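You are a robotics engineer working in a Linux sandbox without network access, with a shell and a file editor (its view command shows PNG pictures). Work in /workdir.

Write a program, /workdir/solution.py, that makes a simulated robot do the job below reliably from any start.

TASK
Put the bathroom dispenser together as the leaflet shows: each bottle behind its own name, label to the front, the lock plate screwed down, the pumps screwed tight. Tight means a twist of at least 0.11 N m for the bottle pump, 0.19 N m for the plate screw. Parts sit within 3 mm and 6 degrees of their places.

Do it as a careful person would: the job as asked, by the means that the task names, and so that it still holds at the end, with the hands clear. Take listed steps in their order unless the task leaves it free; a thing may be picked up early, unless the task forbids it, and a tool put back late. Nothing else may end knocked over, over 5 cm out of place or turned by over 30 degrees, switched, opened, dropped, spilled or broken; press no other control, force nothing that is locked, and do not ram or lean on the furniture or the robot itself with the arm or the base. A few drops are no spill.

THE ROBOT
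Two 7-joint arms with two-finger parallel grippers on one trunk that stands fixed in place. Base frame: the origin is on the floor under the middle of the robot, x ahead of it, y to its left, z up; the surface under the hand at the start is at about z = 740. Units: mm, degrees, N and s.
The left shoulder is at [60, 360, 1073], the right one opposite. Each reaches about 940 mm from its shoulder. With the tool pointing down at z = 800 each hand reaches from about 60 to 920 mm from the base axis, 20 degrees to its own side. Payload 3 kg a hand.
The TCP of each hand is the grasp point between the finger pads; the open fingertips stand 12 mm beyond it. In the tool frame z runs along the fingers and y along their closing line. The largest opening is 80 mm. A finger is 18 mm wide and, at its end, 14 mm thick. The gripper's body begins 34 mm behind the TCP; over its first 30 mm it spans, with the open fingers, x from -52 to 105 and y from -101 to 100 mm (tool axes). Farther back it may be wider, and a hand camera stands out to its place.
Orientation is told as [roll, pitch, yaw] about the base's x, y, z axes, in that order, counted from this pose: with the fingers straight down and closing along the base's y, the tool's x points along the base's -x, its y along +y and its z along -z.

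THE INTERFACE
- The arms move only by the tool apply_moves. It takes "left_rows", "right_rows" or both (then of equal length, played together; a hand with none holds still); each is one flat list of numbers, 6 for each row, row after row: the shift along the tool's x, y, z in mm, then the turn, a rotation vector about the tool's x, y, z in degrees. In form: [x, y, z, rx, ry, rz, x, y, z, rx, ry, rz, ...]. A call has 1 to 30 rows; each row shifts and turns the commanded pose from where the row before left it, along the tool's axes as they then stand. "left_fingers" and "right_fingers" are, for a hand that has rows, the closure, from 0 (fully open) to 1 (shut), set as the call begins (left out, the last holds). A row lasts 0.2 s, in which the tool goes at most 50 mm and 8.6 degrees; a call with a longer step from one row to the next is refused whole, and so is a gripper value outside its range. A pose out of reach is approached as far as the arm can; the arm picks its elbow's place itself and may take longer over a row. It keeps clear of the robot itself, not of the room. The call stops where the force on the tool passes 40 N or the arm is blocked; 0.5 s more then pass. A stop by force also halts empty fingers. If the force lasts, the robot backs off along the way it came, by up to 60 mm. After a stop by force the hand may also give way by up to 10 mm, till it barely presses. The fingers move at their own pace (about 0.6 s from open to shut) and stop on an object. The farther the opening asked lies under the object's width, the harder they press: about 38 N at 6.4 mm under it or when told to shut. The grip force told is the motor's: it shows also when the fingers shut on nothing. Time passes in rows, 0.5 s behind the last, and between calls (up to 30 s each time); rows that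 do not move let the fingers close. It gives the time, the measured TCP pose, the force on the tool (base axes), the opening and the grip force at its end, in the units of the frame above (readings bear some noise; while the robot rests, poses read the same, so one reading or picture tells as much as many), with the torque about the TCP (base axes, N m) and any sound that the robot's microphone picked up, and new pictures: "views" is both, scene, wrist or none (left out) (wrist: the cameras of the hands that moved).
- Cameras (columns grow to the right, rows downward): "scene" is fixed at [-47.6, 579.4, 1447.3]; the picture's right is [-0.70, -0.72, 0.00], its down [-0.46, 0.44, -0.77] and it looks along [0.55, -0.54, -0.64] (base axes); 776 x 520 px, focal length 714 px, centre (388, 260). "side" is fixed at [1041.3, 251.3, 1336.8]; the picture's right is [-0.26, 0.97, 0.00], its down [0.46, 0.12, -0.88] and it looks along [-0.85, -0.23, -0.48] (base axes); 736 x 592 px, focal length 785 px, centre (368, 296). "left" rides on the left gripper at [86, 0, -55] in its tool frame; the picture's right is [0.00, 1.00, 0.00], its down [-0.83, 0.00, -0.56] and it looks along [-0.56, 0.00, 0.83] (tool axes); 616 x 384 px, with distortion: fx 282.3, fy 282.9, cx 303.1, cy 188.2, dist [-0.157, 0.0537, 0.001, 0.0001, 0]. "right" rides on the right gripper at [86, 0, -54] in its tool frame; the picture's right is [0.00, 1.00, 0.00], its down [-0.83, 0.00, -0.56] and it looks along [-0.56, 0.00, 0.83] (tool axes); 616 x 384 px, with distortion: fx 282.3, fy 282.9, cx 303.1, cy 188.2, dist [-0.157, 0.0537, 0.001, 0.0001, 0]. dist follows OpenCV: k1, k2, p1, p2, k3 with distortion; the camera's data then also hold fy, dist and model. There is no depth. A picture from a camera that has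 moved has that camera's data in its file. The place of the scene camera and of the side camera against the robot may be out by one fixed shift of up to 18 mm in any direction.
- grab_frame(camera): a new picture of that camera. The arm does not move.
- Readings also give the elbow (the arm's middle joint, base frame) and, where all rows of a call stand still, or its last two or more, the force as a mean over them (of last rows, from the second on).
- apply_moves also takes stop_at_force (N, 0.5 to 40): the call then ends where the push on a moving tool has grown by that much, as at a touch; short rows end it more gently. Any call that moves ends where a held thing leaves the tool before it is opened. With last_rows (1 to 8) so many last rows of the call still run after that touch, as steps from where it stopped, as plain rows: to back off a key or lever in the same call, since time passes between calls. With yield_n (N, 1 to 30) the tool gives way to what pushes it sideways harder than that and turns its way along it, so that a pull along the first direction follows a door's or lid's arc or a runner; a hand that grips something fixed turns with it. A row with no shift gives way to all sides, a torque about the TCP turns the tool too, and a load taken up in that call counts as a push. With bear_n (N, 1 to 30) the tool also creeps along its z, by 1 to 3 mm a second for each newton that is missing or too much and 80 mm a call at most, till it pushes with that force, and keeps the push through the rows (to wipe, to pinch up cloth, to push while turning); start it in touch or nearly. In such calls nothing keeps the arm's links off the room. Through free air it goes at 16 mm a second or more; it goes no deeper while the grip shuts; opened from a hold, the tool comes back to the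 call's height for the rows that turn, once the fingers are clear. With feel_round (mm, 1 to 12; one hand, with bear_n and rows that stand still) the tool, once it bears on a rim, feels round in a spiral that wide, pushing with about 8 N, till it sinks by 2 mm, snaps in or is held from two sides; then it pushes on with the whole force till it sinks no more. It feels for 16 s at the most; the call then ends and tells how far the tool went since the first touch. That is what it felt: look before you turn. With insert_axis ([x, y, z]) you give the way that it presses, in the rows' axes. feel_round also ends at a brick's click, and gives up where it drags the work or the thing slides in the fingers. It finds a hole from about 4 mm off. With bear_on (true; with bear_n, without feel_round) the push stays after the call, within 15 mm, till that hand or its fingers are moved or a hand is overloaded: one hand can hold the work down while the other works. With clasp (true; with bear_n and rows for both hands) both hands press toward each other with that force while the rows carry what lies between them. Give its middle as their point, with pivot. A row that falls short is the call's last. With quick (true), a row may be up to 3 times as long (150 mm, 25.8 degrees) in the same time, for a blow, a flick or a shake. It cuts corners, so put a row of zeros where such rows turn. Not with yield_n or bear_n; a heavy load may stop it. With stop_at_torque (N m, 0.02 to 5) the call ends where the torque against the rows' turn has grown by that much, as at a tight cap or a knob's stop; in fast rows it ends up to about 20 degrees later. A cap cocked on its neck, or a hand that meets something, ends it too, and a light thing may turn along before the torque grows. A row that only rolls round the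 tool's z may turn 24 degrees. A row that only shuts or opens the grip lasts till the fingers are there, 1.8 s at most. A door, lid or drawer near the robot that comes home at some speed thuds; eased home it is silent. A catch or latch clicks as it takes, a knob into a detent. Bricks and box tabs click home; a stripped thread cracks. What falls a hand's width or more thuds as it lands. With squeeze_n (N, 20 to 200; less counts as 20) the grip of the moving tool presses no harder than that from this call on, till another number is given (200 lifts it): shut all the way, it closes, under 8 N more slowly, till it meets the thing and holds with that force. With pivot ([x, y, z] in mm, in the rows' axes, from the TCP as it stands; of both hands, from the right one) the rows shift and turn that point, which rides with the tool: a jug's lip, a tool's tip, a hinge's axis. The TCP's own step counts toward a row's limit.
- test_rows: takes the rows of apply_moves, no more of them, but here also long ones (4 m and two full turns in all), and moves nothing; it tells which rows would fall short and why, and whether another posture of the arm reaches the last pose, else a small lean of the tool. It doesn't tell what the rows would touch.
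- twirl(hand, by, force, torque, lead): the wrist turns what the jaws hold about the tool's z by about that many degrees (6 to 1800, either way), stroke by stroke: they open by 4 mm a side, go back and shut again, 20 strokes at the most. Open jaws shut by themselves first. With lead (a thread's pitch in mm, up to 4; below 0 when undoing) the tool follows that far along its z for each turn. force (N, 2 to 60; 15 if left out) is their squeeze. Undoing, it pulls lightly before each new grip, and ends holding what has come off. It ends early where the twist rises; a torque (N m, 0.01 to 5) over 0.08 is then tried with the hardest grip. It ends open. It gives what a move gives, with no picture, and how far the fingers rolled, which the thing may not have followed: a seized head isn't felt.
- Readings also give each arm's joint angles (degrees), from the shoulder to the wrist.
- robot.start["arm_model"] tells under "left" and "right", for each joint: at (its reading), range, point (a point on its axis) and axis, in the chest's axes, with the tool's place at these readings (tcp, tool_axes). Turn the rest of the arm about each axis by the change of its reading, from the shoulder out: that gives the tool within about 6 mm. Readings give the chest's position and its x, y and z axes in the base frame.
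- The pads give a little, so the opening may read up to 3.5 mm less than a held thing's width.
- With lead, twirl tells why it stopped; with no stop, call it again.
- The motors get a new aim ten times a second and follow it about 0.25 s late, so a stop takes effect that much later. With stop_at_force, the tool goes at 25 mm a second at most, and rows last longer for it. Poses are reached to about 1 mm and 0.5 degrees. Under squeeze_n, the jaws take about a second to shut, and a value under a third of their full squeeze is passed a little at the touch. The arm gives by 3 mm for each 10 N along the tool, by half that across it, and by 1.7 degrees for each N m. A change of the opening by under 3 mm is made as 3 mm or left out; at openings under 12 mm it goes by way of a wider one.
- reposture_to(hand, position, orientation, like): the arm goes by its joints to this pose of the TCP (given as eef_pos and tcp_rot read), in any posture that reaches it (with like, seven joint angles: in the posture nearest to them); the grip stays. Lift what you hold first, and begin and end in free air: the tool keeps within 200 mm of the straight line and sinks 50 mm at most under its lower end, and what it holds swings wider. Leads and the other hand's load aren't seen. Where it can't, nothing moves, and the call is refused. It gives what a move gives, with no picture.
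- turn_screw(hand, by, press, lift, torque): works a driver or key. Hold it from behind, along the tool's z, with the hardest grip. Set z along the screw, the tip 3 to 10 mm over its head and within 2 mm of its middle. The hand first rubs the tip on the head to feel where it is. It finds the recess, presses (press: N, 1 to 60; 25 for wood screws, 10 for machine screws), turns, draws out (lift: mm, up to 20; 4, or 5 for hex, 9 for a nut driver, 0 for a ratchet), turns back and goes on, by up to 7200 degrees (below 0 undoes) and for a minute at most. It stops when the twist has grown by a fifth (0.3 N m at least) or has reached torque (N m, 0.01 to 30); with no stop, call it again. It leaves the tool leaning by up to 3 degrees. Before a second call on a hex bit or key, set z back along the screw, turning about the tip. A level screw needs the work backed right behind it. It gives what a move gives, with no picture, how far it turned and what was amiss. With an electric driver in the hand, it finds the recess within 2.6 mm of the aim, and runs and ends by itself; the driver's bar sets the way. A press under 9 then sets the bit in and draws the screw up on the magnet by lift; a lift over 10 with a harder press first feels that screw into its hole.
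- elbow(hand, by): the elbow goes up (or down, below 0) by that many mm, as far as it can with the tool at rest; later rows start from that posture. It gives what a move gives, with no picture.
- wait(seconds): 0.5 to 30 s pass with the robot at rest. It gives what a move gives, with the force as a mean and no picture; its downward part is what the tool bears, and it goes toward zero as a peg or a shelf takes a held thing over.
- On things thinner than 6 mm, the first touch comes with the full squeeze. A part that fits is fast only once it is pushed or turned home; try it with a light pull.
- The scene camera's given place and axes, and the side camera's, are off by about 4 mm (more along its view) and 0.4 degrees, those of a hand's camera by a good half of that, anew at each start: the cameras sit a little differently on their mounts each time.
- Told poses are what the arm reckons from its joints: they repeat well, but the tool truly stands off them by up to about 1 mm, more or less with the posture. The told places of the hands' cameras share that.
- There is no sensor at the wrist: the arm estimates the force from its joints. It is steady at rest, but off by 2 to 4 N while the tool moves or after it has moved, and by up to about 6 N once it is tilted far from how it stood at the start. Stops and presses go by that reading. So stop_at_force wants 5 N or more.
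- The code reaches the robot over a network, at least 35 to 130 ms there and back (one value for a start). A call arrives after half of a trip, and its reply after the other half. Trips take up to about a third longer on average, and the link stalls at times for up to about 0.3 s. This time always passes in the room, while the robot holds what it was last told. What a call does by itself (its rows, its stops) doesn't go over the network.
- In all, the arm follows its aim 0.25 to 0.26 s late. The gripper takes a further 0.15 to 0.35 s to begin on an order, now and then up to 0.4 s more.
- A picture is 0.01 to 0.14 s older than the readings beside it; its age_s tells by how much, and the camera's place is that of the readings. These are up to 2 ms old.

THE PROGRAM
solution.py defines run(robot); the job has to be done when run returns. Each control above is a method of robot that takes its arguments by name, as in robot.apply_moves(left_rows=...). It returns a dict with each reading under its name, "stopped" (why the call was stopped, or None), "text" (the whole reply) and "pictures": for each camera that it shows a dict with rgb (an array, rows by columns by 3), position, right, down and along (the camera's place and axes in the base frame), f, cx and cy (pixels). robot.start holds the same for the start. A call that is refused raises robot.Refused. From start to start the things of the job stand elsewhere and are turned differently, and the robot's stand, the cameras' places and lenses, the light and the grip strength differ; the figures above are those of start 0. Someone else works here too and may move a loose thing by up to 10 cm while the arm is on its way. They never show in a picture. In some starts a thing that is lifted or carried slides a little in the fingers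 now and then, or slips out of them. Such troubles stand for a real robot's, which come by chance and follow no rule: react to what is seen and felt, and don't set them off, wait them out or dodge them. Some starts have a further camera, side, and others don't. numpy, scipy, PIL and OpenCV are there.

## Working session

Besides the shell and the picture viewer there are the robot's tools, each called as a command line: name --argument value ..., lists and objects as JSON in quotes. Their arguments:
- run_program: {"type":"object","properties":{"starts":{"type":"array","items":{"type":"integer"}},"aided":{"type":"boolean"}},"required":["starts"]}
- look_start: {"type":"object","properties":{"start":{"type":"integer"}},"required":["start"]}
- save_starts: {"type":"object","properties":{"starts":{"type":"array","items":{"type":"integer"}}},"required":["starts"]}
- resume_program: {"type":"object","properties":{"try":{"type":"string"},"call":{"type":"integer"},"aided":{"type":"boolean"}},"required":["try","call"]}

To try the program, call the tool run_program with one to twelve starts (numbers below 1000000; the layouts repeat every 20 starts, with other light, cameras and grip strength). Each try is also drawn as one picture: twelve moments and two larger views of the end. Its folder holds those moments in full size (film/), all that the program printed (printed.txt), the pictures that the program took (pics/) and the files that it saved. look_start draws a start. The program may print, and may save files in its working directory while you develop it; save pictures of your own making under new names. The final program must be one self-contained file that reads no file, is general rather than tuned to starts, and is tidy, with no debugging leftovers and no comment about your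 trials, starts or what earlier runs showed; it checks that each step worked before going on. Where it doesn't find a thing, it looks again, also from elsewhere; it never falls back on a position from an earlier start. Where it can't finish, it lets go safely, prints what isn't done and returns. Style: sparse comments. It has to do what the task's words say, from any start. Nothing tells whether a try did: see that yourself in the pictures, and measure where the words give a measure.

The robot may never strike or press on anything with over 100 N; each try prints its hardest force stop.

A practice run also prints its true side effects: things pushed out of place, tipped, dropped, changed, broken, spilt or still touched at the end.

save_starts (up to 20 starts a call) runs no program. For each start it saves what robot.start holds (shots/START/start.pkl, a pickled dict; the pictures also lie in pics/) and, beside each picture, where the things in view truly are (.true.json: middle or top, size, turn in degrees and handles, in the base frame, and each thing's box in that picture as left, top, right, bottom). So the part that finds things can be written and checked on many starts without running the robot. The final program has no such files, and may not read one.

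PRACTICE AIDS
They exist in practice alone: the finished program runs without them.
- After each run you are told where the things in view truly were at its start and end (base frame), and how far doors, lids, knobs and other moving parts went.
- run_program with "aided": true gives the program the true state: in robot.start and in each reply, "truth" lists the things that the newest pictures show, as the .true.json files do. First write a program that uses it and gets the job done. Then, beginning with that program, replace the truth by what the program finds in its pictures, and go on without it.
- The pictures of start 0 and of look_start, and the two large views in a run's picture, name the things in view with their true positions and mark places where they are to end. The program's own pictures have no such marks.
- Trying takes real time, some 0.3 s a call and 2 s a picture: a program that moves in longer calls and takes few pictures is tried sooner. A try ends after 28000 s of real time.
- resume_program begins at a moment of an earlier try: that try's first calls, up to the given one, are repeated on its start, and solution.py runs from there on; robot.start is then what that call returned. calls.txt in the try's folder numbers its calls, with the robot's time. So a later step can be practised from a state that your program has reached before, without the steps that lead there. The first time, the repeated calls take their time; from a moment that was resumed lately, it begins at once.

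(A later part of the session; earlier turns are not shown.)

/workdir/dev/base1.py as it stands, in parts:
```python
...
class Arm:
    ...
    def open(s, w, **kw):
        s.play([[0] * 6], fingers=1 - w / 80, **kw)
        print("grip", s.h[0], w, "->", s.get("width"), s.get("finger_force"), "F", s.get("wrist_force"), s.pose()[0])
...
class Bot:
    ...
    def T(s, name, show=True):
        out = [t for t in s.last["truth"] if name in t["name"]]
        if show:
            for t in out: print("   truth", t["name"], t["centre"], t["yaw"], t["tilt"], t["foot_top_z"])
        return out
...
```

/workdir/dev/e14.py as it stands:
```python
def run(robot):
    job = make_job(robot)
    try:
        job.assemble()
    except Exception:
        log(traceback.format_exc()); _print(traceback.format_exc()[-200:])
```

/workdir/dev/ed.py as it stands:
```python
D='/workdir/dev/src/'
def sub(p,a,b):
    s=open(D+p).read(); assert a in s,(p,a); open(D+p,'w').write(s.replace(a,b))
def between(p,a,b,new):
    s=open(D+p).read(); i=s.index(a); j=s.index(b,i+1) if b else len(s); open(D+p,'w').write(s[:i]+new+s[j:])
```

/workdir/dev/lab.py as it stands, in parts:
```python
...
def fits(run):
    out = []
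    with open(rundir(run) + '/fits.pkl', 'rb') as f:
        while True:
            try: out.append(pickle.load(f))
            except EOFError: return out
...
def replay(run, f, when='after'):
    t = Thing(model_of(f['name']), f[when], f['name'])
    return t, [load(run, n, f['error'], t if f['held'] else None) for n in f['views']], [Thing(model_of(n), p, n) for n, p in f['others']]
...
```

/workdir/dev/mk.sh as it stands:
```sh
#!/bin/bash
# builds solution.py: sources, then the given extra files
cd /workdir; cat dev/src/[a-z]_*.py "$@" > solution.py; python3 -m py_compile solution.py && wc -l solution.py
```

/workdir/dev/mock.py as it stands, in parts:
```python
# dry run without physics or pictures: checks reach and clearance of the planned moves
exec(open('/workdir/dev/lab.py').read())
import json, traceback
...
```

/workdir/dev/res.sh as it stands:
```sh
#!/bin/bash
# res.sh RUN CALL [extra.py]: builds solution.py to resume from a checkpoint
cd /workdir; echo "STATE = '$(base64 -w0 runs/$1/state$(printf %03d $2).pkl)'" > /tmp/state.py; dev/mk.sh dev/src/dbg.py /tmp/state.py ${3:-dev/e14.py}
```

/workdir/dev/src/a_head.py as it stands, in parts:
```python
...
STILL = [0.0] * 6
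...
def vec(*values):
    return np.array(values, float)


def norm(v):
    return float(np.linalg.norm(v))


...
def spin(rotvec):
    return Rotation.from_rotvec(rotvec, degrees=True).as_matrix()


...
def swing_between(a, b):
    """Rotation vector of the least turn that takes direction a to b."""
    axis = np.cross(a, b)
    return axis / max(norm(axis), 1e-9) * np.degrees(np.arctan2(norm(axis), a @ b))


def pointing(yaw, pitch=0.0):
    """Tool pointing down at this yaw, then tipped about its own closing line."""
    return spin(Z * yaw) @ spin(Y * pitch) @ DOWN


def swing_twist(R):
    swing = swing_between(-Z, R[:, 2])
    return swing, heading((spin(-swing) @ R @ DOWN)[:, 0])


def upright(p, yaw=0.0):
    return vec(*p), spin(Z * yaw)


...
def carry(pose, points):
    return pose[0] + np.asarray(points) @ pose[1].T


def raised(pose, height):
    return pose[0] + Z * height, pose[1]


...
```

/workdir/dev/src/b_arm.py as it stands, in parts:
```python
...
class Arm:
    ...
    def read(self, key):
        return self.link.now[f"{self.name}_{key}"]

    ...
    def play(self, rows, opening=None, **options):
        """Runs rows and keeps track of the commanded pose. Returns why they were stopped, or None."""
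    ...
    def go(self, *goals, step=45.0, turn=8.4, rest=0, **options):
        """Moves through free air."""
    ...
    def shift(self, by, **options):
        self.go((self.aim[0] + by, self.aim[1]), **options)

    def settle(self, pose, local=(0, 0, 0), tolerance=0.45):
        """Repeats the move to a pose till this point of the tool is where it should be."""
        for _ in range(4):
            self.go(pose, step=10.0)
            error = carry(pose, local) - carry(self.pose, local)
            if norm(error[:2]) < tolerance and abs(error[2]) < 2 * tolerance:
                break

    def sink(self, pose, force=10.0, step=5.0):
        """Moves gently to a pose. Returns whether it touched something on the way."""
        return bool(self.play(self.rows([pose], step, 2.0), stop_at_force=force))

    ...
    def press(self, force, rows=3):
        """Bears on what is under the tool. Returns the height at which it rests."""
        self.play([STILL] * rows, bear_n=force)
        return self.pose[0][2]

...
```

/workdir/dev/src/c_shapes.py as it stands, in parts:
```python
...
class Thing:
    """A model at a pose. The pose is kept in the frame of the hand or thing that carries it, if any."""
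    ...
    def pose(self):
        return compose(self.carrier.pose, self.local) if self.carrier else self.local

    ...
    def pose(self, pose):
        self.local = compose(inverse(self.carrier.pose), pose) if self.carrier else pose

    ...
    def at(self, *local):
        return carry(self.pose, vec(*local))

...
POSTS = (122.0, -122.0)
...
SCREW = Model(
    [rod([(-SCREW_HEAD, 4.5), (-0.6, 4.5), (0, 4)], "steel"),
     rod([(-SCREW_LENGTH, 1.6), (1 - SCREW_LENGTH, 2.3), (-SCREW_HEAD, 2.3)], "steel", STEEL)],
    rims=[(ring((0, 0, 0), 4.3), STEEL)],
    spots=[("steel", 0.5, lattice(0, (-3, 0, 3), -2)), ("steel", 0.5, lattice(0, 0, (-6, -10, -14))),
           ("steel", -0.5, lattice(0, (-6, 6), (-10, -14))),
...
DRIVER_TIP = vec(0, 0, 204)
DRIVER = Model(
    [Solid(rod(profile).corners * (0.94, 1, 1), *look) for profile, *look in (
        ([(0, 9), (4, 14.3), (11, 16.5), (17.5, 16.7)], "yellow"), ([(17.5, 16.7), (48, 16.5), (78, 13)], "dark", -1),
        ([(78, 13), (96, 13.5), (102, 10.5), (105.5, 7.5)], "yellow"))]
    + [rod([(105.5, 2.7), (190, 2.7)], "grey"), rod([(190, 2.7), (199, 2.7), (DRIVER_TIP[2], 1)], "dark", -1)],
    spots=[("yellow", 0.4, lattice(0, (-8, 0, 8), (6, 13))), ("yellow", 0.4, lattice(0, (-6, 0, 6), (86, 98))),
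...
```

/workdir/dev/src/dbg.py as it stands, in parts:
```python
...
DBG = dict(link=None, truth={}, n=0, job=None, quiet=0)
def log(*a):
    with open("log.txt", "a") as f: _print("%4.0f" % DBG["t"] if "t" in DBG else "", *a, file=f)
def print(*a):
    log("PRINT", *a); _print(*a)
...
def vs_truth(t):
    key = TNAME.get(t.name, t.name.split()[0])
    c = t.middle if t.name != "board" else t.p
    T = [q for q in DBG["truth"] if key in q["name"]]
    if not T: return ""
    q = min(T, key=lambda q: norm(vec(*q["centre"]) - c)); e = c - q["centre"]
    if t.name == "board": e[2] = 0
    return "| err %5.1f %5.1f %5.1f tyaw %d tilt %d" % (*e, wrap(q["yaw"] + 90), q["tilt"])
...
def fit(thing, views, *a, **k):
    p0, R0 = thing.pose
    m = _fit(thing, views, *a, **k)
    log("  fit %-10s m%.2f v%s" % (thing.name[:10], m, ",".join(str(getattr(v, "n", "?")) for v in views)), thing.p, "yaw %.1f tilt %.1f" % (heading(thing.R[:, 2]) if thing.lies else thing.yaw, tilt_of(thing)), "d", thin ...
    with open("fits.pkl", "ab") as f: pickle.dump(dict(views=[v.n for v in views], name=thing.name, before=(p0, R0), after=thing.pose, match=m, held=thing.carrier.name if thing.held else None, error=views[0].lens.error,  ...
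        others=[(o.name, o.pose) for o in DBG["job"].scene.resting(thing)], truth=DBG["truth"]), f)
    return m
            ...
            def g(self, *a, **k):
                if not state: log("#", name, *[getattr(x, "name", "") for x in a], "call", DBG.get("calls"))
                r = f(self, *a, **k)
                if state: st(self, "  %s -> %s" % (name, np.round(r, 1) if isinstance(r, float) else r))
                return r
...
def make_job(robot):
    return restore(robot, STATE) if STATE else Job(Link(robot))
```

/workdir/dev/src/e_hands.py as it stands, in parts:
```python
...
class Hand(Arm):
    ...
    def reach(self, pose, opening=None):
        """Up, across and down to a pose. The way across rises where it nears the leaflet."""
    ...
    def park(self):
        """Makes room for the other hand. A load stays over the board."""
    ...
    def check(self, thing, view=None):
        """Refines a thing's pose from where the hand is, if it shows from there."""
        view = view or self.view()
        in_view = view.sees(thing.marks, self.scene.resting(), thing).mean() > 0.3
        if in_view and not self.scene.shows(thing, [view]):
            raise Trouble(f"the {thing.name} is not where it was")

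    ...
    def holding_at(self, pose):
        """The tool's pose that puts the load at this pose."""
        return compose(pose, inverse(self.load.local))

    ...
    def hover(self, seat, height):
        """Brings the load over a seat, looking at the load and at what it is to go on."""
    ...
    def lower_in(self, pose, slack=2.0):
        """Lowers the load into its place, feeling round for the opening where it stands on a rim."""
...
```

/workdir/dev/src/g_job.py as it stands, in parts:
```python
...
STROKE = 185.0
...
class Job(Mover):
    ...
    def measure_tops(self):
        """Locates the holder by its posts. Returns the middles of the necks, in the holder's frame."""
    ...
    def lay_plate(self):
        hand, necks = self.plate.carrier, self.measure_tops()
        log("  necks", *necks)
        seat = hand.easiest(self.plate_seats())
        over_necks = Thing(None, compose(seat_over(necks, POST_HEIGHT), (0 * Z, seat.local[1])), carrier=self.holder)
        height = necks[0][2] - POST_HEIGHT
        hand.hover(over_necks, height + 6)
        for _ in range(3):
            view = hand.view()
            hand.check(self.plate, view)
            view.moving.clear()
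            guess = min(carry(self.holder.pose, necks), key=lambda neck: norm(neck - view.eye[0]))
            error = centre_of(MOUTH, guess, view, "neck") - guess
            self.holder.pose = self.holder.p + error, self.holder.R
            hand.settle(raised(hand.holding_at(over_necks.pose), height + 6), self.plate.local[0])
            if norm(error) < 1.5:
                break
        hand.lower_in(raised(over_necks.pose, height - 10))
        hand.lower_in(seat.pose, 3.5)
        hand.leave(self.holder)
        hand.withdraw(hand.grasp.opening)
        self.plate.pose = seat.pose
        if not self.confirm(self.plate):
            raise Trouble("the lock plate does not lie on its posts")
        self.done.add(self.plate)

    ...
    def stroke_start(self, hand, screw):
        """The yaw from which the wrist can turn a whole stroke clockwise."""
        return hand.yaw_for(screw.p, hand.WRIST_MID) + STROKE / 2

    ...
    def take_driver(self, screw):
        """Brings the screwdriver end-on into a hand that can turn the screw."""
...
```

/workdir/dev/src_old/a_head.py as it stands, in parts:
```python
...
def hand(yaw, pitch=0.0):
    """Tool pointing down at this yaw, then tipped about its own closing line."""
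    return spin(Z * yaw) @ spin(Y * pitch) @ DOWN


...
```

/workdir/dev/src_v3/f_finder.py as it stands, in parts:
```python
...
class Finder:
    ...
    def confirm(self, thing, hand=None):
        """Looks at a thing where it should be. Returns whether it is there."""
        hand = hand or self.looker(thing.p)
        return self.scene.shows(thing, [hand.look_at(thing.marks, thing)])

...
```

```bash
cd /workdir; grep "=====" runs/026_start25/log.txt | tail -4 | head -1;  grep "=====" runs/026_start26/log.txt | cut -c1-60 | sed -n '5,14p'; awk '/===== put in the right/{f=1} /===== tighten/{f=0} f' runs/026_start26/log.txt | grep "lower\|pressed\|twirl\|proud\|>>" | cut -c1-125 | grep -v "stopped in row"; awk '/===== tighten/{f=1} f' runs/026_start26/log.txt | grep "down\|turned\|>>\|^ *[0-9]*  r \|^ *[0-9]*  l " | cut -c1-120 | head -32
```

```text
 258 ===== lay the lock plate call 160
 242 ===== lay the lock plate call 149
 275 ===== put in the right screw call 179
 449 ===== put in the left screw call 219
 626 ===== tighten the right screw call 256
 793 ===== tighten the right screw call 348
 888 ===== tighten the right screw call 410
 978 ===== tighten the right screw call 470
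1050 ===== tighten the left screw call 519
1174 ===== tighten the left screw call 582
1298 ===== tighten the left screw call 649
 317   lower -> -0.5 l [564.3 -73.  894.9] [0.1, 0.0, 0.2] F [-4.1, -0.2, 3.9] Tz 0.09 w 7.8
 319 pressed l [564.4 -73.  894.8] [0.2, -0.1, 0.1] F [-3.0, 0.1, 4.1] Tz 0.0 w 7.8
 380    >> fingers rolled: 1130.0
 380    >> strokes: 7
 380 twirled l [562.3 -73.  892.4] [-0.3, -0.1, 129.2] F [-0.9, -2.1, -1.1] Tz 0.0 w 14.8
 440    >> fingers rolled: 930.0
 440    >> strokes: 6
 440 twirled l [561.2 -73.5 891. ] [-1.1, -0.4, 97.8] F [-0.2, 0.0, -0.5] Tz -0.08 w 14.8
 445 proud 1.8625357975558927
 481   lower -> 7.5 l [567.1 169.6 902.8] [-0.1, 0.1, -1.2] F [-0.4, -1.7, 0.3] Tz -0.17 w 7.8
 484    >> the left tool went since the first touch: [-2.5, -0.4, -5.0]
 486   lower -> 2.3 l [564.6 169.4 897.6] [-0.1, 0.1, -1.2] F [0.3, -0.6, -0.7] Tz -0.09 w 7.8
 494    >> the left tool went since the first touch: [-2.3, 1.4, -3.8]
 495   lower -> -1.3 l [562.6 170.7 894. ] [-0.3, -0.2, -1.4] F [-2.2, 0.0, 4.4] Tz -0.01 w 7.8
 496 pressed l [562.6 170.7 894. ] [-0.3, -0.2, -1.4] F [-2.2, -0.3, 4.9] Tz -0.01 w 7.8
 557    >> fingers rolled: 1100.0
 557    >> strokes: 7
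 557 twirled l [564.8 170.6 892.6] [-0.3, -0.4, 157.2] F [0.0, -0.4, -0.6] Tz 0.07 w 14.8
 618    >> fingers rolled: 890.0
 618    >> strokes: 6
 618 twirled l [564.4 170.6 891.7] [-0.6, -0.2, 165.6] F [-0.9, -1.0, -1.7] Tz 0.18 w 15.6
 623 proud 1.3625357975558927
 693    down [0.  0.  3.3] [  3.6  -0.2 178.4] -0.04
 701    turned [ 1.2 -2.5  2.9] | err   0.6  -0.6   1.0 tyaw 119 tilt 0
 701  l [ 567.3  -74.1 1062.5] [0.4, -1.0, -178.7] F [-0.8, -1.3, 9.3] Tz 0.05 w 28.9
 712    down [-1.4 -1.3  1.7] [  2.4   0.3 177.8] 0.25
 721    turned [ 1.1 -0.1  0.4] | err   0.6  -0.5   1.0 tyaw -25 tilt 0
 721  l [ 566.5  -72.4 1059.3] [0.0, -0.4, -177.7] F [-1.7, -0.8, 8.2] Tz 0.35 w 28.9
 730    down [ 0.1 -0.1  2.9] [  4.4   0.2 178. ] -0.02
 738    turned [ 0.3 -0.2  0.2] | err   0.6  -0.7   2.0 tyaw -163 tilt 0
 738  l [ 566.6  -73.7 1059.4] [-0.3, -1.3, -177.5] F [-0.7, 0.2, 9.3] Tz 0.2 w 28.9
 749    down [ 0.3 -0.4  2.7] [  7.    0.2 177.9] 0.03
 757    turned [0.6 0.4 0.1] | err   0.3   0.2   2.0 tyaw -163 tilt 0
 757  l [ 566.2  -72.9 1059.3] [-0.2, -2.0, -177.6] F [0.6, 0.0, 7.4] Tz 0.37 w 28.9
 768    down [-1.1 -0.9  0.8] [  8.5   0.7 177.1] 0.14
 769    >> stopped in row 4 (left hand): the torque grew by the amount asked; the commanded pose is now the measured one
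 770    turned [-1.3 -1.   0.9] | err   0.3   0.1   2.0 tyaw -163 tilt 0
 770  l [ 567.1  -73.4 1059.3] [-0.4, -2.1, -3.8] F [-0.2, 0.1, 8.6] Tz 0.19 w 28.9
 778    down [ 0.5 -0.9  3.4] [  9.6   0.9 177.1] -0.06
 783    >> stopped in row 19 (left hand): the torque grew by the amount asked; the commanded pose is now the measured on
 784    turned [0.3 0.6 0.8] | err   0.1   0.1   2.0 tyaw -175 tilt 0
 784  l [ 566.9  -73.1 1059.3] [-0.5, -2.9, -100.7] F [-1.4, 0.0, 7.8] Tz -0.09 w 28.9
 800    down [-0.5 -0.2  3.8] [ 11.    0.8 177. ] -0.01
 802    >> stopped in row 6 (left hand): the torque grew by the amount asked; the commanded pose is now the measured one
 803    turned [-1.3 -0.7  0.5] | err   0.2   0.4   2.0 tyaw -180 tilt 0
 803  l [ 566.5  -73.  1059. ] [-0.5, -3.1, -15.7] F [-1.1, -1.0, 7.4] Tz 0.07 w 28.9
 811    down [-0.6  0.2  3.9] [ 12.3   0.9 177. ] 0.07
 816    >> stopped in row 21 (left hand): the torque grew by the amount asked; the commanded pose is now the measured on
 817    turned [0.  0.6 0.8] | err   0.3   0.2   2.0 tyaw 174 tilt 0
 817  l [ 565.1  -72.9 1059.4] [0.0, -3.6, -112.0] F [-1.9, -0.1, 9.5] Tz -0.02 w 28.9
 825    down [-0.  -0.1  3.7] [ 13.5   1.2 176.9] -0.03
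 829    >> stopped in row 21 (left hand): the force on the tool passed its limit at 40 N (the readings are from after th
 830    turned [0.5 1.2 0.7] | err   0.3   0.1   2.0 tyaw 168 tilt 0
 830  l [ 567.8  -73.9 1059.3] [-0.9, -3.8, -107.9] F [-1.5, 0.5, 8.9] Tz 0.02 w 28.9
```

```bash
cd /workdir; awk '/===== lay/{f=1} f' runs/026_start25/log.txt | grep "lower\|went\|necks\|fit neck.*\(56[0-9]\.[0-9] *-\?[67]\).*XX" | cut -c1-125 | head -14; awk '/===== lay/{f=1} f' runs/026_start25/log.txt | grep "fit lock" | cut -c1-140 | awk 'NR%2==0' | head -6; awk '/===== lay/{f=1} /===== put/{f=0} f' runs/026_start26/log.txt | grep "lower\|went\|necks" | cut -c1-125
cat > dev/e17.py <<'E'
def run(robot):
    job = make_job(robot); h = job.plate.carrier; necks = job.measure_tops(); log("necks", *necks)
    h.other.park()
    neck = carry(job.holder.pose, necks[2])
    seat = Thing(None, upright(neck, -60))
    h.hover(seat, 6)
    for axis in (X, Y):
        out = []
        for d in (-2.4, -1.6, -0.8, 0, 0.8, 1.6, 2.4):
            P = (neck + axis * d, seat.R)
            h.settle(raised(h.holding_at(P), 4), job.plate.local[0], 0.2)
            hit = h.sink(raised(h.holding_at(P), -6), 6, 1.5)
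            out.append("%s%s" % (job.plate.p - neck, "*" * hit))
            h.shift(Z * 10, step=4.0)
        log("SCAN", *out)
    job.confirm(job.holder); log("TRUTH", [(t["name"][:8], t["centre"]) for t in DBG["truth"] if "bottle" in t["name"] and "pump" not in t["name"]], neck)
E
dev/res.sh 026_start25 160 dev/e17.py
```

```text
 262   necks [ -0.7  69.3 146. ] [ -0.2  -0.2 146. ] [ -0.2 -70.2 146. ]
 279   lower -> -2.8 r [563.2   0.7 892. ] [0.0, 0.3, 90.3] F [0.6, -0.4, -1.3] Tz 0.1 w 43.7
 281   lower -> 4.1 r [563.5   0.8 884.9] [0.0, 0.3, 90.3] F [-0.4, -1.1, -0.8] Tz 0.05 w 43.7
 298    >> the right tool went since the first touch: [-1.0, 1.9, 0.1]
 300   lower -> 4.0 r [562.6   2.6 884.8] [0.0, 0.3, 89.9] F [-0.1, -2.1, 0.8] Tz 0.08 w 43.7
 313   necks [ -0.8  69.1 146. ] [ -0.8   0.  146. ] [ -0.6 -69.9 146. ]
 332   lower -> -3.1 r [562.8   1.  891.7] [-0.1, 0.3, 89.8] F [0.8, -1.4, -2.4] Tz 0.21 w 43.7
 335   lower -> 4.0 r [564.2   1.3 884.8] [-0.1, 0.2, 89.8] F [0.1, -0.9, -0.7] Tz 0.16 w 43.7
 352    >> the right tool went since the first touch: [1.5, -1.7, 0.1]
 353   lower -> 3.8 r [565.3  -1.1 884.6] [0.0, -0.1, 89.5] F [-0.7, 0.3, 0.6] Tz 0.11 w 43.7
 368   necks [ -0.3  69.6 146. ] [ -0.2  -0.3 146. ] [ -0.5 -69.9 146. ]
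 381   lower -> -3.2 r [563.6   0.6 891.4] [-0.1, 0.3, 90.2] F [0.2, -0.9, -3.0] Tz 0.18 w 43.7
 383   lower -> 4.2 r [563.8   0.9 884.8] [-0.1, 0.2, 90.2] F [0.3, -1.4, -1.1] Tz 0.23 w 43.7
 401    >> the right tool went since the first touch: [0.1, 1.9, -0.1]
 271   fit lock plate m0.87 v50 [562.   -1.1 920.7] yaw 0.4 tilt 0.5 d [-0.  -0.4  0.9] 0.2 HELD | err   0.0  -0.1   1.2 tyaw 0 tilt 1
 274   fit lock plate m0.88 v51 [561.9  -0.4 901.1] yaw 0.3 tilt 0.1 d [-0.   0.4 -0.3] 0.1 HELD | err  -0.1   0.6   0.6 tyaw 0 tilt 0
 275   fit lock plate m0.89 v52 [561.9  -0.4 901.1] yaw 0.4 tilt 0.1 d [ 0.   0.5 -0.3] 0.2 HELD | err  -0.1   0.6   0.6 tyaw 0 tilt 0
 320   fit lock plate m0.89 v55 [561.3  -0.9 921.5] yaw 0.5 tilt 0.3 d [ 0.  -0.7  0.6] 0.3 HELD | err   0.3   0.1   1.0 tyaw 0 tilt 0
 324   fit lock plate m0.92 v56 [561.3  -0.2 900.8] yaw -0.2 tilt 0.6 d [-0.1  0.2 -0.3] 0.2 HELD | err   0.3   0.7   0.3 tyaw 0 tilt 1
 328   fit lock plate m0.90 v57 [562.    0.4 901.5] yaw 0.4 tilt 0.2 d [ 0.1  0.4 -0.3] 0.1 HELD | err   0.0   0.4   1.0 tyaw 0 tilt 0
 246   necks [ -0.4  70.2 146. ] [ -0.6  -0.3 146. ] [ -0.7 -70.6 146. ]
 267   lower -> -2.8 r [564.   49.7 893.2] [0.1, -0.1, 90.1] F [-0.5, -1.7, -0.2] Tz 0.17 w 43.7
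 269   lower -> 2.5 r [564.3  50.6 884.5] [0.0, -0.1, 90.1] F [0.0, -1.3, 2.9] Tz 0.19 w 43.7
1897 solution.py
```

resume_program --try "026_start25" --call 160 --aided true

```text
start 25: the program ran to its end; ended at 367 s after 99 calls; force stops 0; side effects: bathset plate is still touched; picture: runs/027_start25/film.png
truly, at the start (base frame, mm): shampoo dispenser bottle middle [386.0, 278.0, 817.0], turned -65.0 degrees; shower gel dispenser bottle middle [548.0, 290.0, 817.0], turned -90.0 degrees; lotion dispenser bottle middle [468.0, 205.0, 817.0], turned -90.0 degrees; lock plate middle [458.0, 0.0, 764.0], turned -90.0 degrees; bottle pump middle [401.0, -205.0, 823.0], turned -90.0 degrees; bottle pump middle [441.0, -295.0, 823.0], turned -90.0 degrees; bottle pump middle [531.0, -225.0, 823.0], turned -90.0 degrees; plate screw middle [378.0, 145.0, 762.0], turned -90.0 degrees; plate screw middle [378.0, 85.0, 762.0], turned -90.0 degrees; dispenser leaflet middle [738.0, 17.0, 873.0], turned -91.0 degrees; dispenser holder middle [563.0, 0.0, 811.0], turned -90.0 degrees; dispenser job board middle [478.0, 0.0, 800.0], turned -90.0 degrees; cross screwdriver middle [378.0, -60.0, 765.0], turned -90.0 degrees
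truly, at the end (base frame, mm): shampoo dispenser bottle middle [563.0, 70.0, 829.0], turned -90.0 degrees; shower gel dispenser bottle middle [563.0, 0.0, 829.0], turned -90.0 degrees; lotion dispenser bottle middle [563.0, -70.0, 829.0], turned -90.0 degrees; lock plate middle [448.0, -250.0, 923.0], turned -150.0 degrees; bottle pump middle [401.0, -205.0, 823.0], turned -90.0 degrees; bottle pump middle [441.0, -295.0, 823.0], turned -90.0 degrees; bottle pump middle [531.0, -225.0, 823.0], turned -90.0 degrees; plate screw middle [378.0, 145.0, 762.0], turned -90.0 degrees; plate screw middle [378.0, 85.0, 762.0], turned -90.0 degrees; dispenser holder middle [563.0, 0.0, 811.0], turned -90.0 degrees; dispenser job board middle [478.0, 0.0, 800.0], turned -90.0 degrees; cross screwdriver middle [378.0, -60.0, 765.0], turned -90.0 degrees; dispenser leaflet middle [738.0, 17.0, 873.0], turned -91.0 degrees
```

```bash
cd /workdir; grep "SCAN\|TRUTH\|necks" runs/027_start25/log.txt | cut -c1-330; head -3 runs/027_start25/calls.txt; ls runs/027_start25 | head -20 | tr '\n' ' '
```

```text
 262 necks [ -0.6  69.3 146. ] [ -0.2  -0.2 146. ] [ -0.1 -70.2 146. ]
 318 SCAN [-2.7  0.2  1. ]* [-1.3  0.3  0.9]* [-0.9  0.3  0.4]* [ 0.2 -0.2 -5.8] [ 1.  -0.1 -6.2] [ 1.8  0.8 -5.9] [ 2.7 -0.  -5.5]
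 361 SCAN [ 0.7 -1.6  0.9]* [-0.4 -0.6  0.5]* [-0.1 -0.2 -5.5] [-0.1 -0.7 -6. ] [-0.9  0.3 -6.5] [0.3 1.8 0.9]* [1.  2.2 1. ]*
 367 TRUTH [('shampoo ', [563.0, 70.0, 829.0]), ('shower g', [563.0, 0.0, 829.0]), ('lotion d', [563.0, -70.0, 829.0])] [562.3 -70.2 895.6]
1 3.2 s apply_moves
2 5.3 s apply_moves
3 8.9 s apply_moves
calls.txt film film.png fits.pkl log.txt pics printed.txt solution.py v048.pkl v048.png v049.pkl v049.png v050.pkl v050.png v051.pkl v051.png v052.pkl v052.png 
```

```bash
cd /workdir; python3 - <<'E'
exec(open('/workdir/dev/ed.py').read())
sub('g_job.py','hand.lower_in(seat.pose, 3.5)','hand.lower_in(seat.pose, 7)')
E
cat > dev/e18.py <<'E'
def run(robot):
    job = make_job(robot); driver = job.driver
    for y in (-122.0, 122.0):
        screw = job.screw_in[y]; hand = job.take_driver(screw); start = pointing(job.stroke_start(hand, screw))
        tip = lambda: carry(driver.local, DRIVER_TIP)
        def over(height):
            R = spin(swing_between(start @ driver.local[1][:, 2], -Z)) @ start
            return job.plate.at(0, y, 9 + height) - R @ tip(), R
        def say(tag):
            log("@", tag, driver.at(*DRIVER_TIP) - job.plate.at(0, y, 9), "yaw %.1f" % swing_twist(hand.pose[1])[1], "Tz", hand.read("torque")[2], "F", hand.read("wrist_force"))
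        def yaw():
            hand.view(); log("@   screw", vs_truth(screw))
        hand.other.park(); hand.reach(over(14))
        for stroke in range(6):
            view = hand.view(); hand.check(driver, view); hand.check(job.plate, view)
            hand.settle(over(4), tip(), 0.3); hand.press(9, 5); say("down")
            axis = driver.local[1][:, 2]
            stopped = hand.play([[0, 0, 0, *axis * STROKE / 30]] * 30, pivot=tip(), bear_n=9, stop_at_torque=0.35); say("turn %s" % bool(stopped))
            if stopped:
                yaw(); say("rest")
                for k in range(5):
                    hand.play([[0, 0, 0, *axis * 3]] + [STILL] * 2, pivot=tip(), bear_n=9); say("step"); 
                yaw()
            hand.play([[0, 0, -12, 0, 0, 0], STILL, STILL]); say("lift")
            hand.go(over(14))
            if stopped: break
E
dev/res.sh 026_start26 256 dev/e18.py
```

```text
1907 solution.py
```

resume_program --try "026_start26" --call 256 --aided true

```text
start 26: the program ran to its end; ended at 875 s after 123 calls; force stops 1, the hardest at 40 N; side effects: bathset driver is still touched; picture: runs/028_start26/film.png
truly, at the start (base frame, mm): shampoo dispenser bottle middle [403.0, 350.0, 817.0], turned -90.0 degrees; shower gel dispenser bottle middle [548.0, 340.0, 817.0], turned -90.0 degrees; lotion dispenser bottle middle [468.0, 255.0, 817.0], turned -90.0 degrees; lock plate middle [458.0, 50.0, 764.0], turned -90.0 degrees; bottle pump middle [401.0, -155.0, 823.0], turned -90.0 degrees; bottle pump middle [441.0, -245.0, 823.0], turned -90.0 degrees; bottle pump middle [531.0, -175.0, 823.0], turned -90.0 degrees; plate screw middle [378.0, 195.0, 762.0], turned -90.0 degrees; plate screw middle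 [378.0, 135.0, 762.0], turned -90.0 degrees; dispenser leaflet middle [732.0, 8.0, 873.0], turned -90.0 degrees; dispenser holder middle [563.0, 50.0, 811.0], turned -90.0 degrees; dispenser job board middle [478.0, 50.0, 800.0], turned -90.0 degrees
truly, at the end (base frame, mm): shampoo dispenser bottle middle [565.0, 120.0, 829.0], turned -90.0 degrees; shower gel dispenser bottle middle [566.0, 50.0, 829.0], turned -90.0 degrees; lotion dispenser bottle middle [565.0, -21.0, 829.0], turned -90.0 degrees; lock plate middle [566.0, 50.0, 875.0], turned -90.0 degrees; bottle pump middle [401.0, -155.0, 823.0], turned -90.0 degrees; bottle pump middle [441.0, -245.0, 823.0], turned -90.0 degrees; bottle pump middle [531.0, -175.0, 823.0], turned -90.0 degrees; plate screw middle [565.0, 171.0, 873.0], turned -177.0 degrees; cross screwdriver middle [562.0, 175.0, 990.0], turned 123.0 degrees; dispenser holder middle [565.0, 49.0, 811.0], turned -90.0 degrees; dispenser leaflet middle [732.0, 8.0, 873.0], turned -90.0 degrees; dispenser job board middle [478.0, 50.0, 800.0], turned -90.0 degrees
```

```bash
cd /workdir; grep "@\|40 N" runs/028_start26/log.txt | cut -c1-110
```

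```text
 689 @ down [ 0.1 -0.4  3.6] yaw 6.5 Tz -0.04 F [-2.1, -0.3, 8.6]
 696 @ turn False [ 2.2 -1.1  3.6] yaw -178.7 Tz -0.1 F [-0.1, -1.2, 7.0]
 697 @ lift [-0.7  0.  10.7] yaw -178.7 Tz 0.02 F [-1.3, -0.9, -1.5]
 706 @ down [0.1 0.1 3.2] yaw 6.6 Tz 0.1 F [-2.3, 0.5, 7.3]
 713 @ turn False [1.2 0.5 0.1] yaw -178.2 Tz 0.1 F [-0.8, 0.4, 7.1]
 714 @ lift [0.5 0.1 7.3] yaw -178.2 Tz -0.05 F [-1.1, -1.4, -2.3]
 725 @ down [ 0.4 -0.7  3. ] yaw 6.7 Tz -0.05 F [-1.9, 0.3, 8.2]
 732 @ turn False [ 3.4 -2.8  2.9] yaw -177.8 Tz 0.04 F [0.5, -1.9, 7.7]
 733 @ lift [ 0.4 -0.2  9.5] yaw -177.7 Tz 0.06 F [-2.0, -1.4, -1.5]
 743 @ down [-1.3 -1.1  0.8] yaw 6.6 Tz 0.18 F [-2.7, -1.5, 8.7]
 748 @ turn True [-0.3 -0.   0.9] yaw -78.8 Tz -0.04 F [-1.5, -0.7, -1.1]
 748 @   screw | err   0.6   0.4   2.0 tyaw -155 tilt 0
 748 @ rest [-0.3 -0.   0.9] yaw -78.8 Tz -0.05 F [-1.3, -1.0, -0.9]
 750 @ step [-0.3 -0.2  0.9] yaw -80.7 Tz 0.38 F [-1.5, -0.3, 8.1]
 751 @ step [-0.2 -0.1  0.9] yaw -83.7 Tz 0.45 F [-1.3, 0.2, 7.2]
 752 @ step [-0.5 -0.2  0.8] yaw -86.6 Tz 0.5 F [-1.7, 0.5, 8.2]
 753 @ step [-0.6  0.   0.8] yaw -89.9 Tz 0.43 F [-1.4, 0.6, 9.4]
 754 @ step [ 0.1 -0.4  0.8] yaw -92.6 Tz 0.47 F [-1.1, -0.8, 8.1]
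 755 @   screw | err   0.6   0.4   2.0 tyaw -168 tilt 0
 756 @ lift [-0.2  0.3  6.8] yaw -93.4 Tz 0.05 F [1.0, -0.1, -2.0]
 767 @ down [ 0.7 -0.4  3.8] yaw 27.0 Tz 0.11 F [-2.8, 1.2, 8.3]
 774 @ turn False [ 1.3 -1.3  3.8] yaw -158.0 Tz -0.01 F [-1.8, -1.0, 7.1]
 775 @ lift [ 1.1 -0.1 10.7] yaw -158.0 Tz 0.04 F [-0.7, -1.0, -2.1]
 784 @ down [ 0.  -0.   3.8] yaw 27.3 Tz 0.01 F [-1.8, 0.1, 8.9]
 791 @ turn False [ 1.6 -2.1  3.2] yaw -157.5 Tz 0.07 F [-1.6, -2.0, 7.4]
 792 @ lift [ 0.7 -0.3  9.6] yaw -157.5 Tz 0.14 F [-0.8, -0.3, -1.7]
 802 @ down [0.4 0.1 3.5] yaw 26.8 Tz 0.03 F [-2.5, -0.6, 7.9]
 809 @ turn False [ 2.1 -2.9  3.4] yaw -157.7 Tz 0.08 F [-0.7, -2.6, 7.9]
 810 @ lift [ 0.3  0.4 10.3] yaw -157.7 Tz 0.13 F [-1.7, -2.0, -2.9]
 821 @ down [0.8 0.3 3.4] yaw 27.0 Tz 0.04 F [0.2, -0.7, 7.7]
 827 @ turn False [ 2.7 -1.2  3.4] yaw -157.7 Tz -0.01 F [-0.5, -0.8, 7.4]
 828 @ lift [ 0.4 -0.2  9.6] yaw -157.7 Tz 0.03 F [-1.3, -0.5, -2.6]
 839 @ down [ 0.4 -0.   3.2] yaw 27.0 Tz 0.13 F [-3.2, 1.0, 9.0]
 846 @ turn False [3.4 0.6 3. ] yaw -157.6 Tz -0.03 F [0.5, 0.6, 9.9]
 847 @ lift [0.8 0.  9.3] yaw -157.6 Tz -0.03 F [-0.1, -0.2, -2.8]
 857 @ down [ 0.4 -0.1  3.3] yaw 27.2 Tz -0.1 F [-1.8, 0.0, 8.6]
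 869 @ turn False [3.  0.6 2.9] yaw -157.8 Tz -0.07 F [0.6, 0.2, 8.0]
 870 @ lift [ 0.6 -0.1  9. ] yaw -157.8 Tz -0.01 F [-1.0, -1.6, -1.3]
```

```bash
cd /workdir; grep -n -B2 "limit\|hardest" runs/026_start26/log.txt | cut -c1-170 | head -12; grep -n "limit\|hardest\|>>" runs/028_start26/log.txt | cut -c1-150 | head; python3 - <<'E'
exec(open('/workdir/dev/lab.py').read())
F=fits('028_start26')
print([ (t['name'],t.get('size'),t.get('foot_top_z')) for t in F[0]['truth'] if 'driver' in t['name'] or 'screw' in t['name']])
for f in F:
    if f['name']=='lock plate':
        t,vs,o=replay('028_start26',f); d=[g for g in F if g['name']=='screwdriver' and g['views']==f['views']][-1]
        drv=Thing(DRIVER,d['after']); tip=drv.at(*DRIVER_TIP); y=min(POSTS,key=lambda y:norm(t.at(0,y,0)-tip))
        s=Thing(SCREW,upright(t.at(0,y,9.3))); p0=s.p; m=fit(s,vs,[t],vec(2,2,0,0,0,0),reaches=(3,2,2))
        print(f['views'],'head-plate',(s.p-p0)[:2],'m%.2f'%m, 'tool frame',(vs[0].hand.R.T@(s.p-p0))[:2], 'tip above',(tip-p0)[2].round(1))
E
```

```text
337- 478   fit screw hole m1.00 v64 [567.1 169.6 877.1] yaw 0.0 tilt 0.0 d [ 0.7 -0.1  0. ] 0.0  | err   0.1  -0.4 -14.4 tyaw -3 tilt 0
338- 480   settle -> None l [566.8 169.6 907.1] [-0.1, 0.1, -1.2] F [-1.7, -1.8, -0.3] Tz -0.18 w 7.8
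339: 481    >> stopped in row 2 (left hand): the force on the tool passed its limit at 40 N (the readings are from after the stop); the commanded
--
466- 823   settle -> None l [ 566.5  -72.7 1062.6] [-0.4, -4.2, 7.2] F [-0.2, -0.8, -1.5] Tz 0.08 w 28.9
467- 825    down [-0.  -0.1  3.7] [ 13.5   1.2 176.9] -0.03
468: 829    >> stopped in row 21 (left hand): the force on the tool passed its limit at 40 N (the readings are from after the stop); the commande
53: 748    >> stopped in row 15 (left hand): the torque grew by the amount asked; the commanded pose is now the measured one
[('plate screw', [9.0, 9.0, 16.0], [866.0, 882.0]), ('plate screw', [9.0, 9.0, 16.0], [866.0, 882.0]), ('cross screwdriver', [204.0, 34.0, 31.0], [750.0, 781.0])]
[71] head-plate [-0.5  -0.57] m1.00 tool frame [ 0.56 -0.51] tip above 14.3
[72] head-plate [-0.84 -0.72] m0.81 tool frame [ 0.92 -0.62] tip above 8.3
[73] head-plate [-1.04 -0.85] m0.94 tool frame [ 1.13 -0.72] tip above 9.5
[74] head-plate [-0.68 -0.84] m0.87 tool frame [ 0.76 -0.76] tip above 9.5
[77] head-plate [-1.91 -0.66] m0.86 tool frame [2.   0.27] tip above 12.8
[78] head-plate [-1.82 -1.1 ] m0.87 tool frame [ 2.12 -0.16] tip above 8.2
[79] head-plate [-2.1  -1.34] m0.90 tool frame [ 2.48 -0.25] tip above 6.7
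[80] head-plate [-1.95 -0.98] m0.91 tool frame [2.18 0.01] tip above 8.1
[81] head-plate [-2.18 -1.18] m0.95 tool frame [ 2.48 -0.06] tip above 7.0
[82] head-plate [-2.27 -1.4 ] m0.90 tool frame [ 2.66 -0.22] tip above 8.9
```

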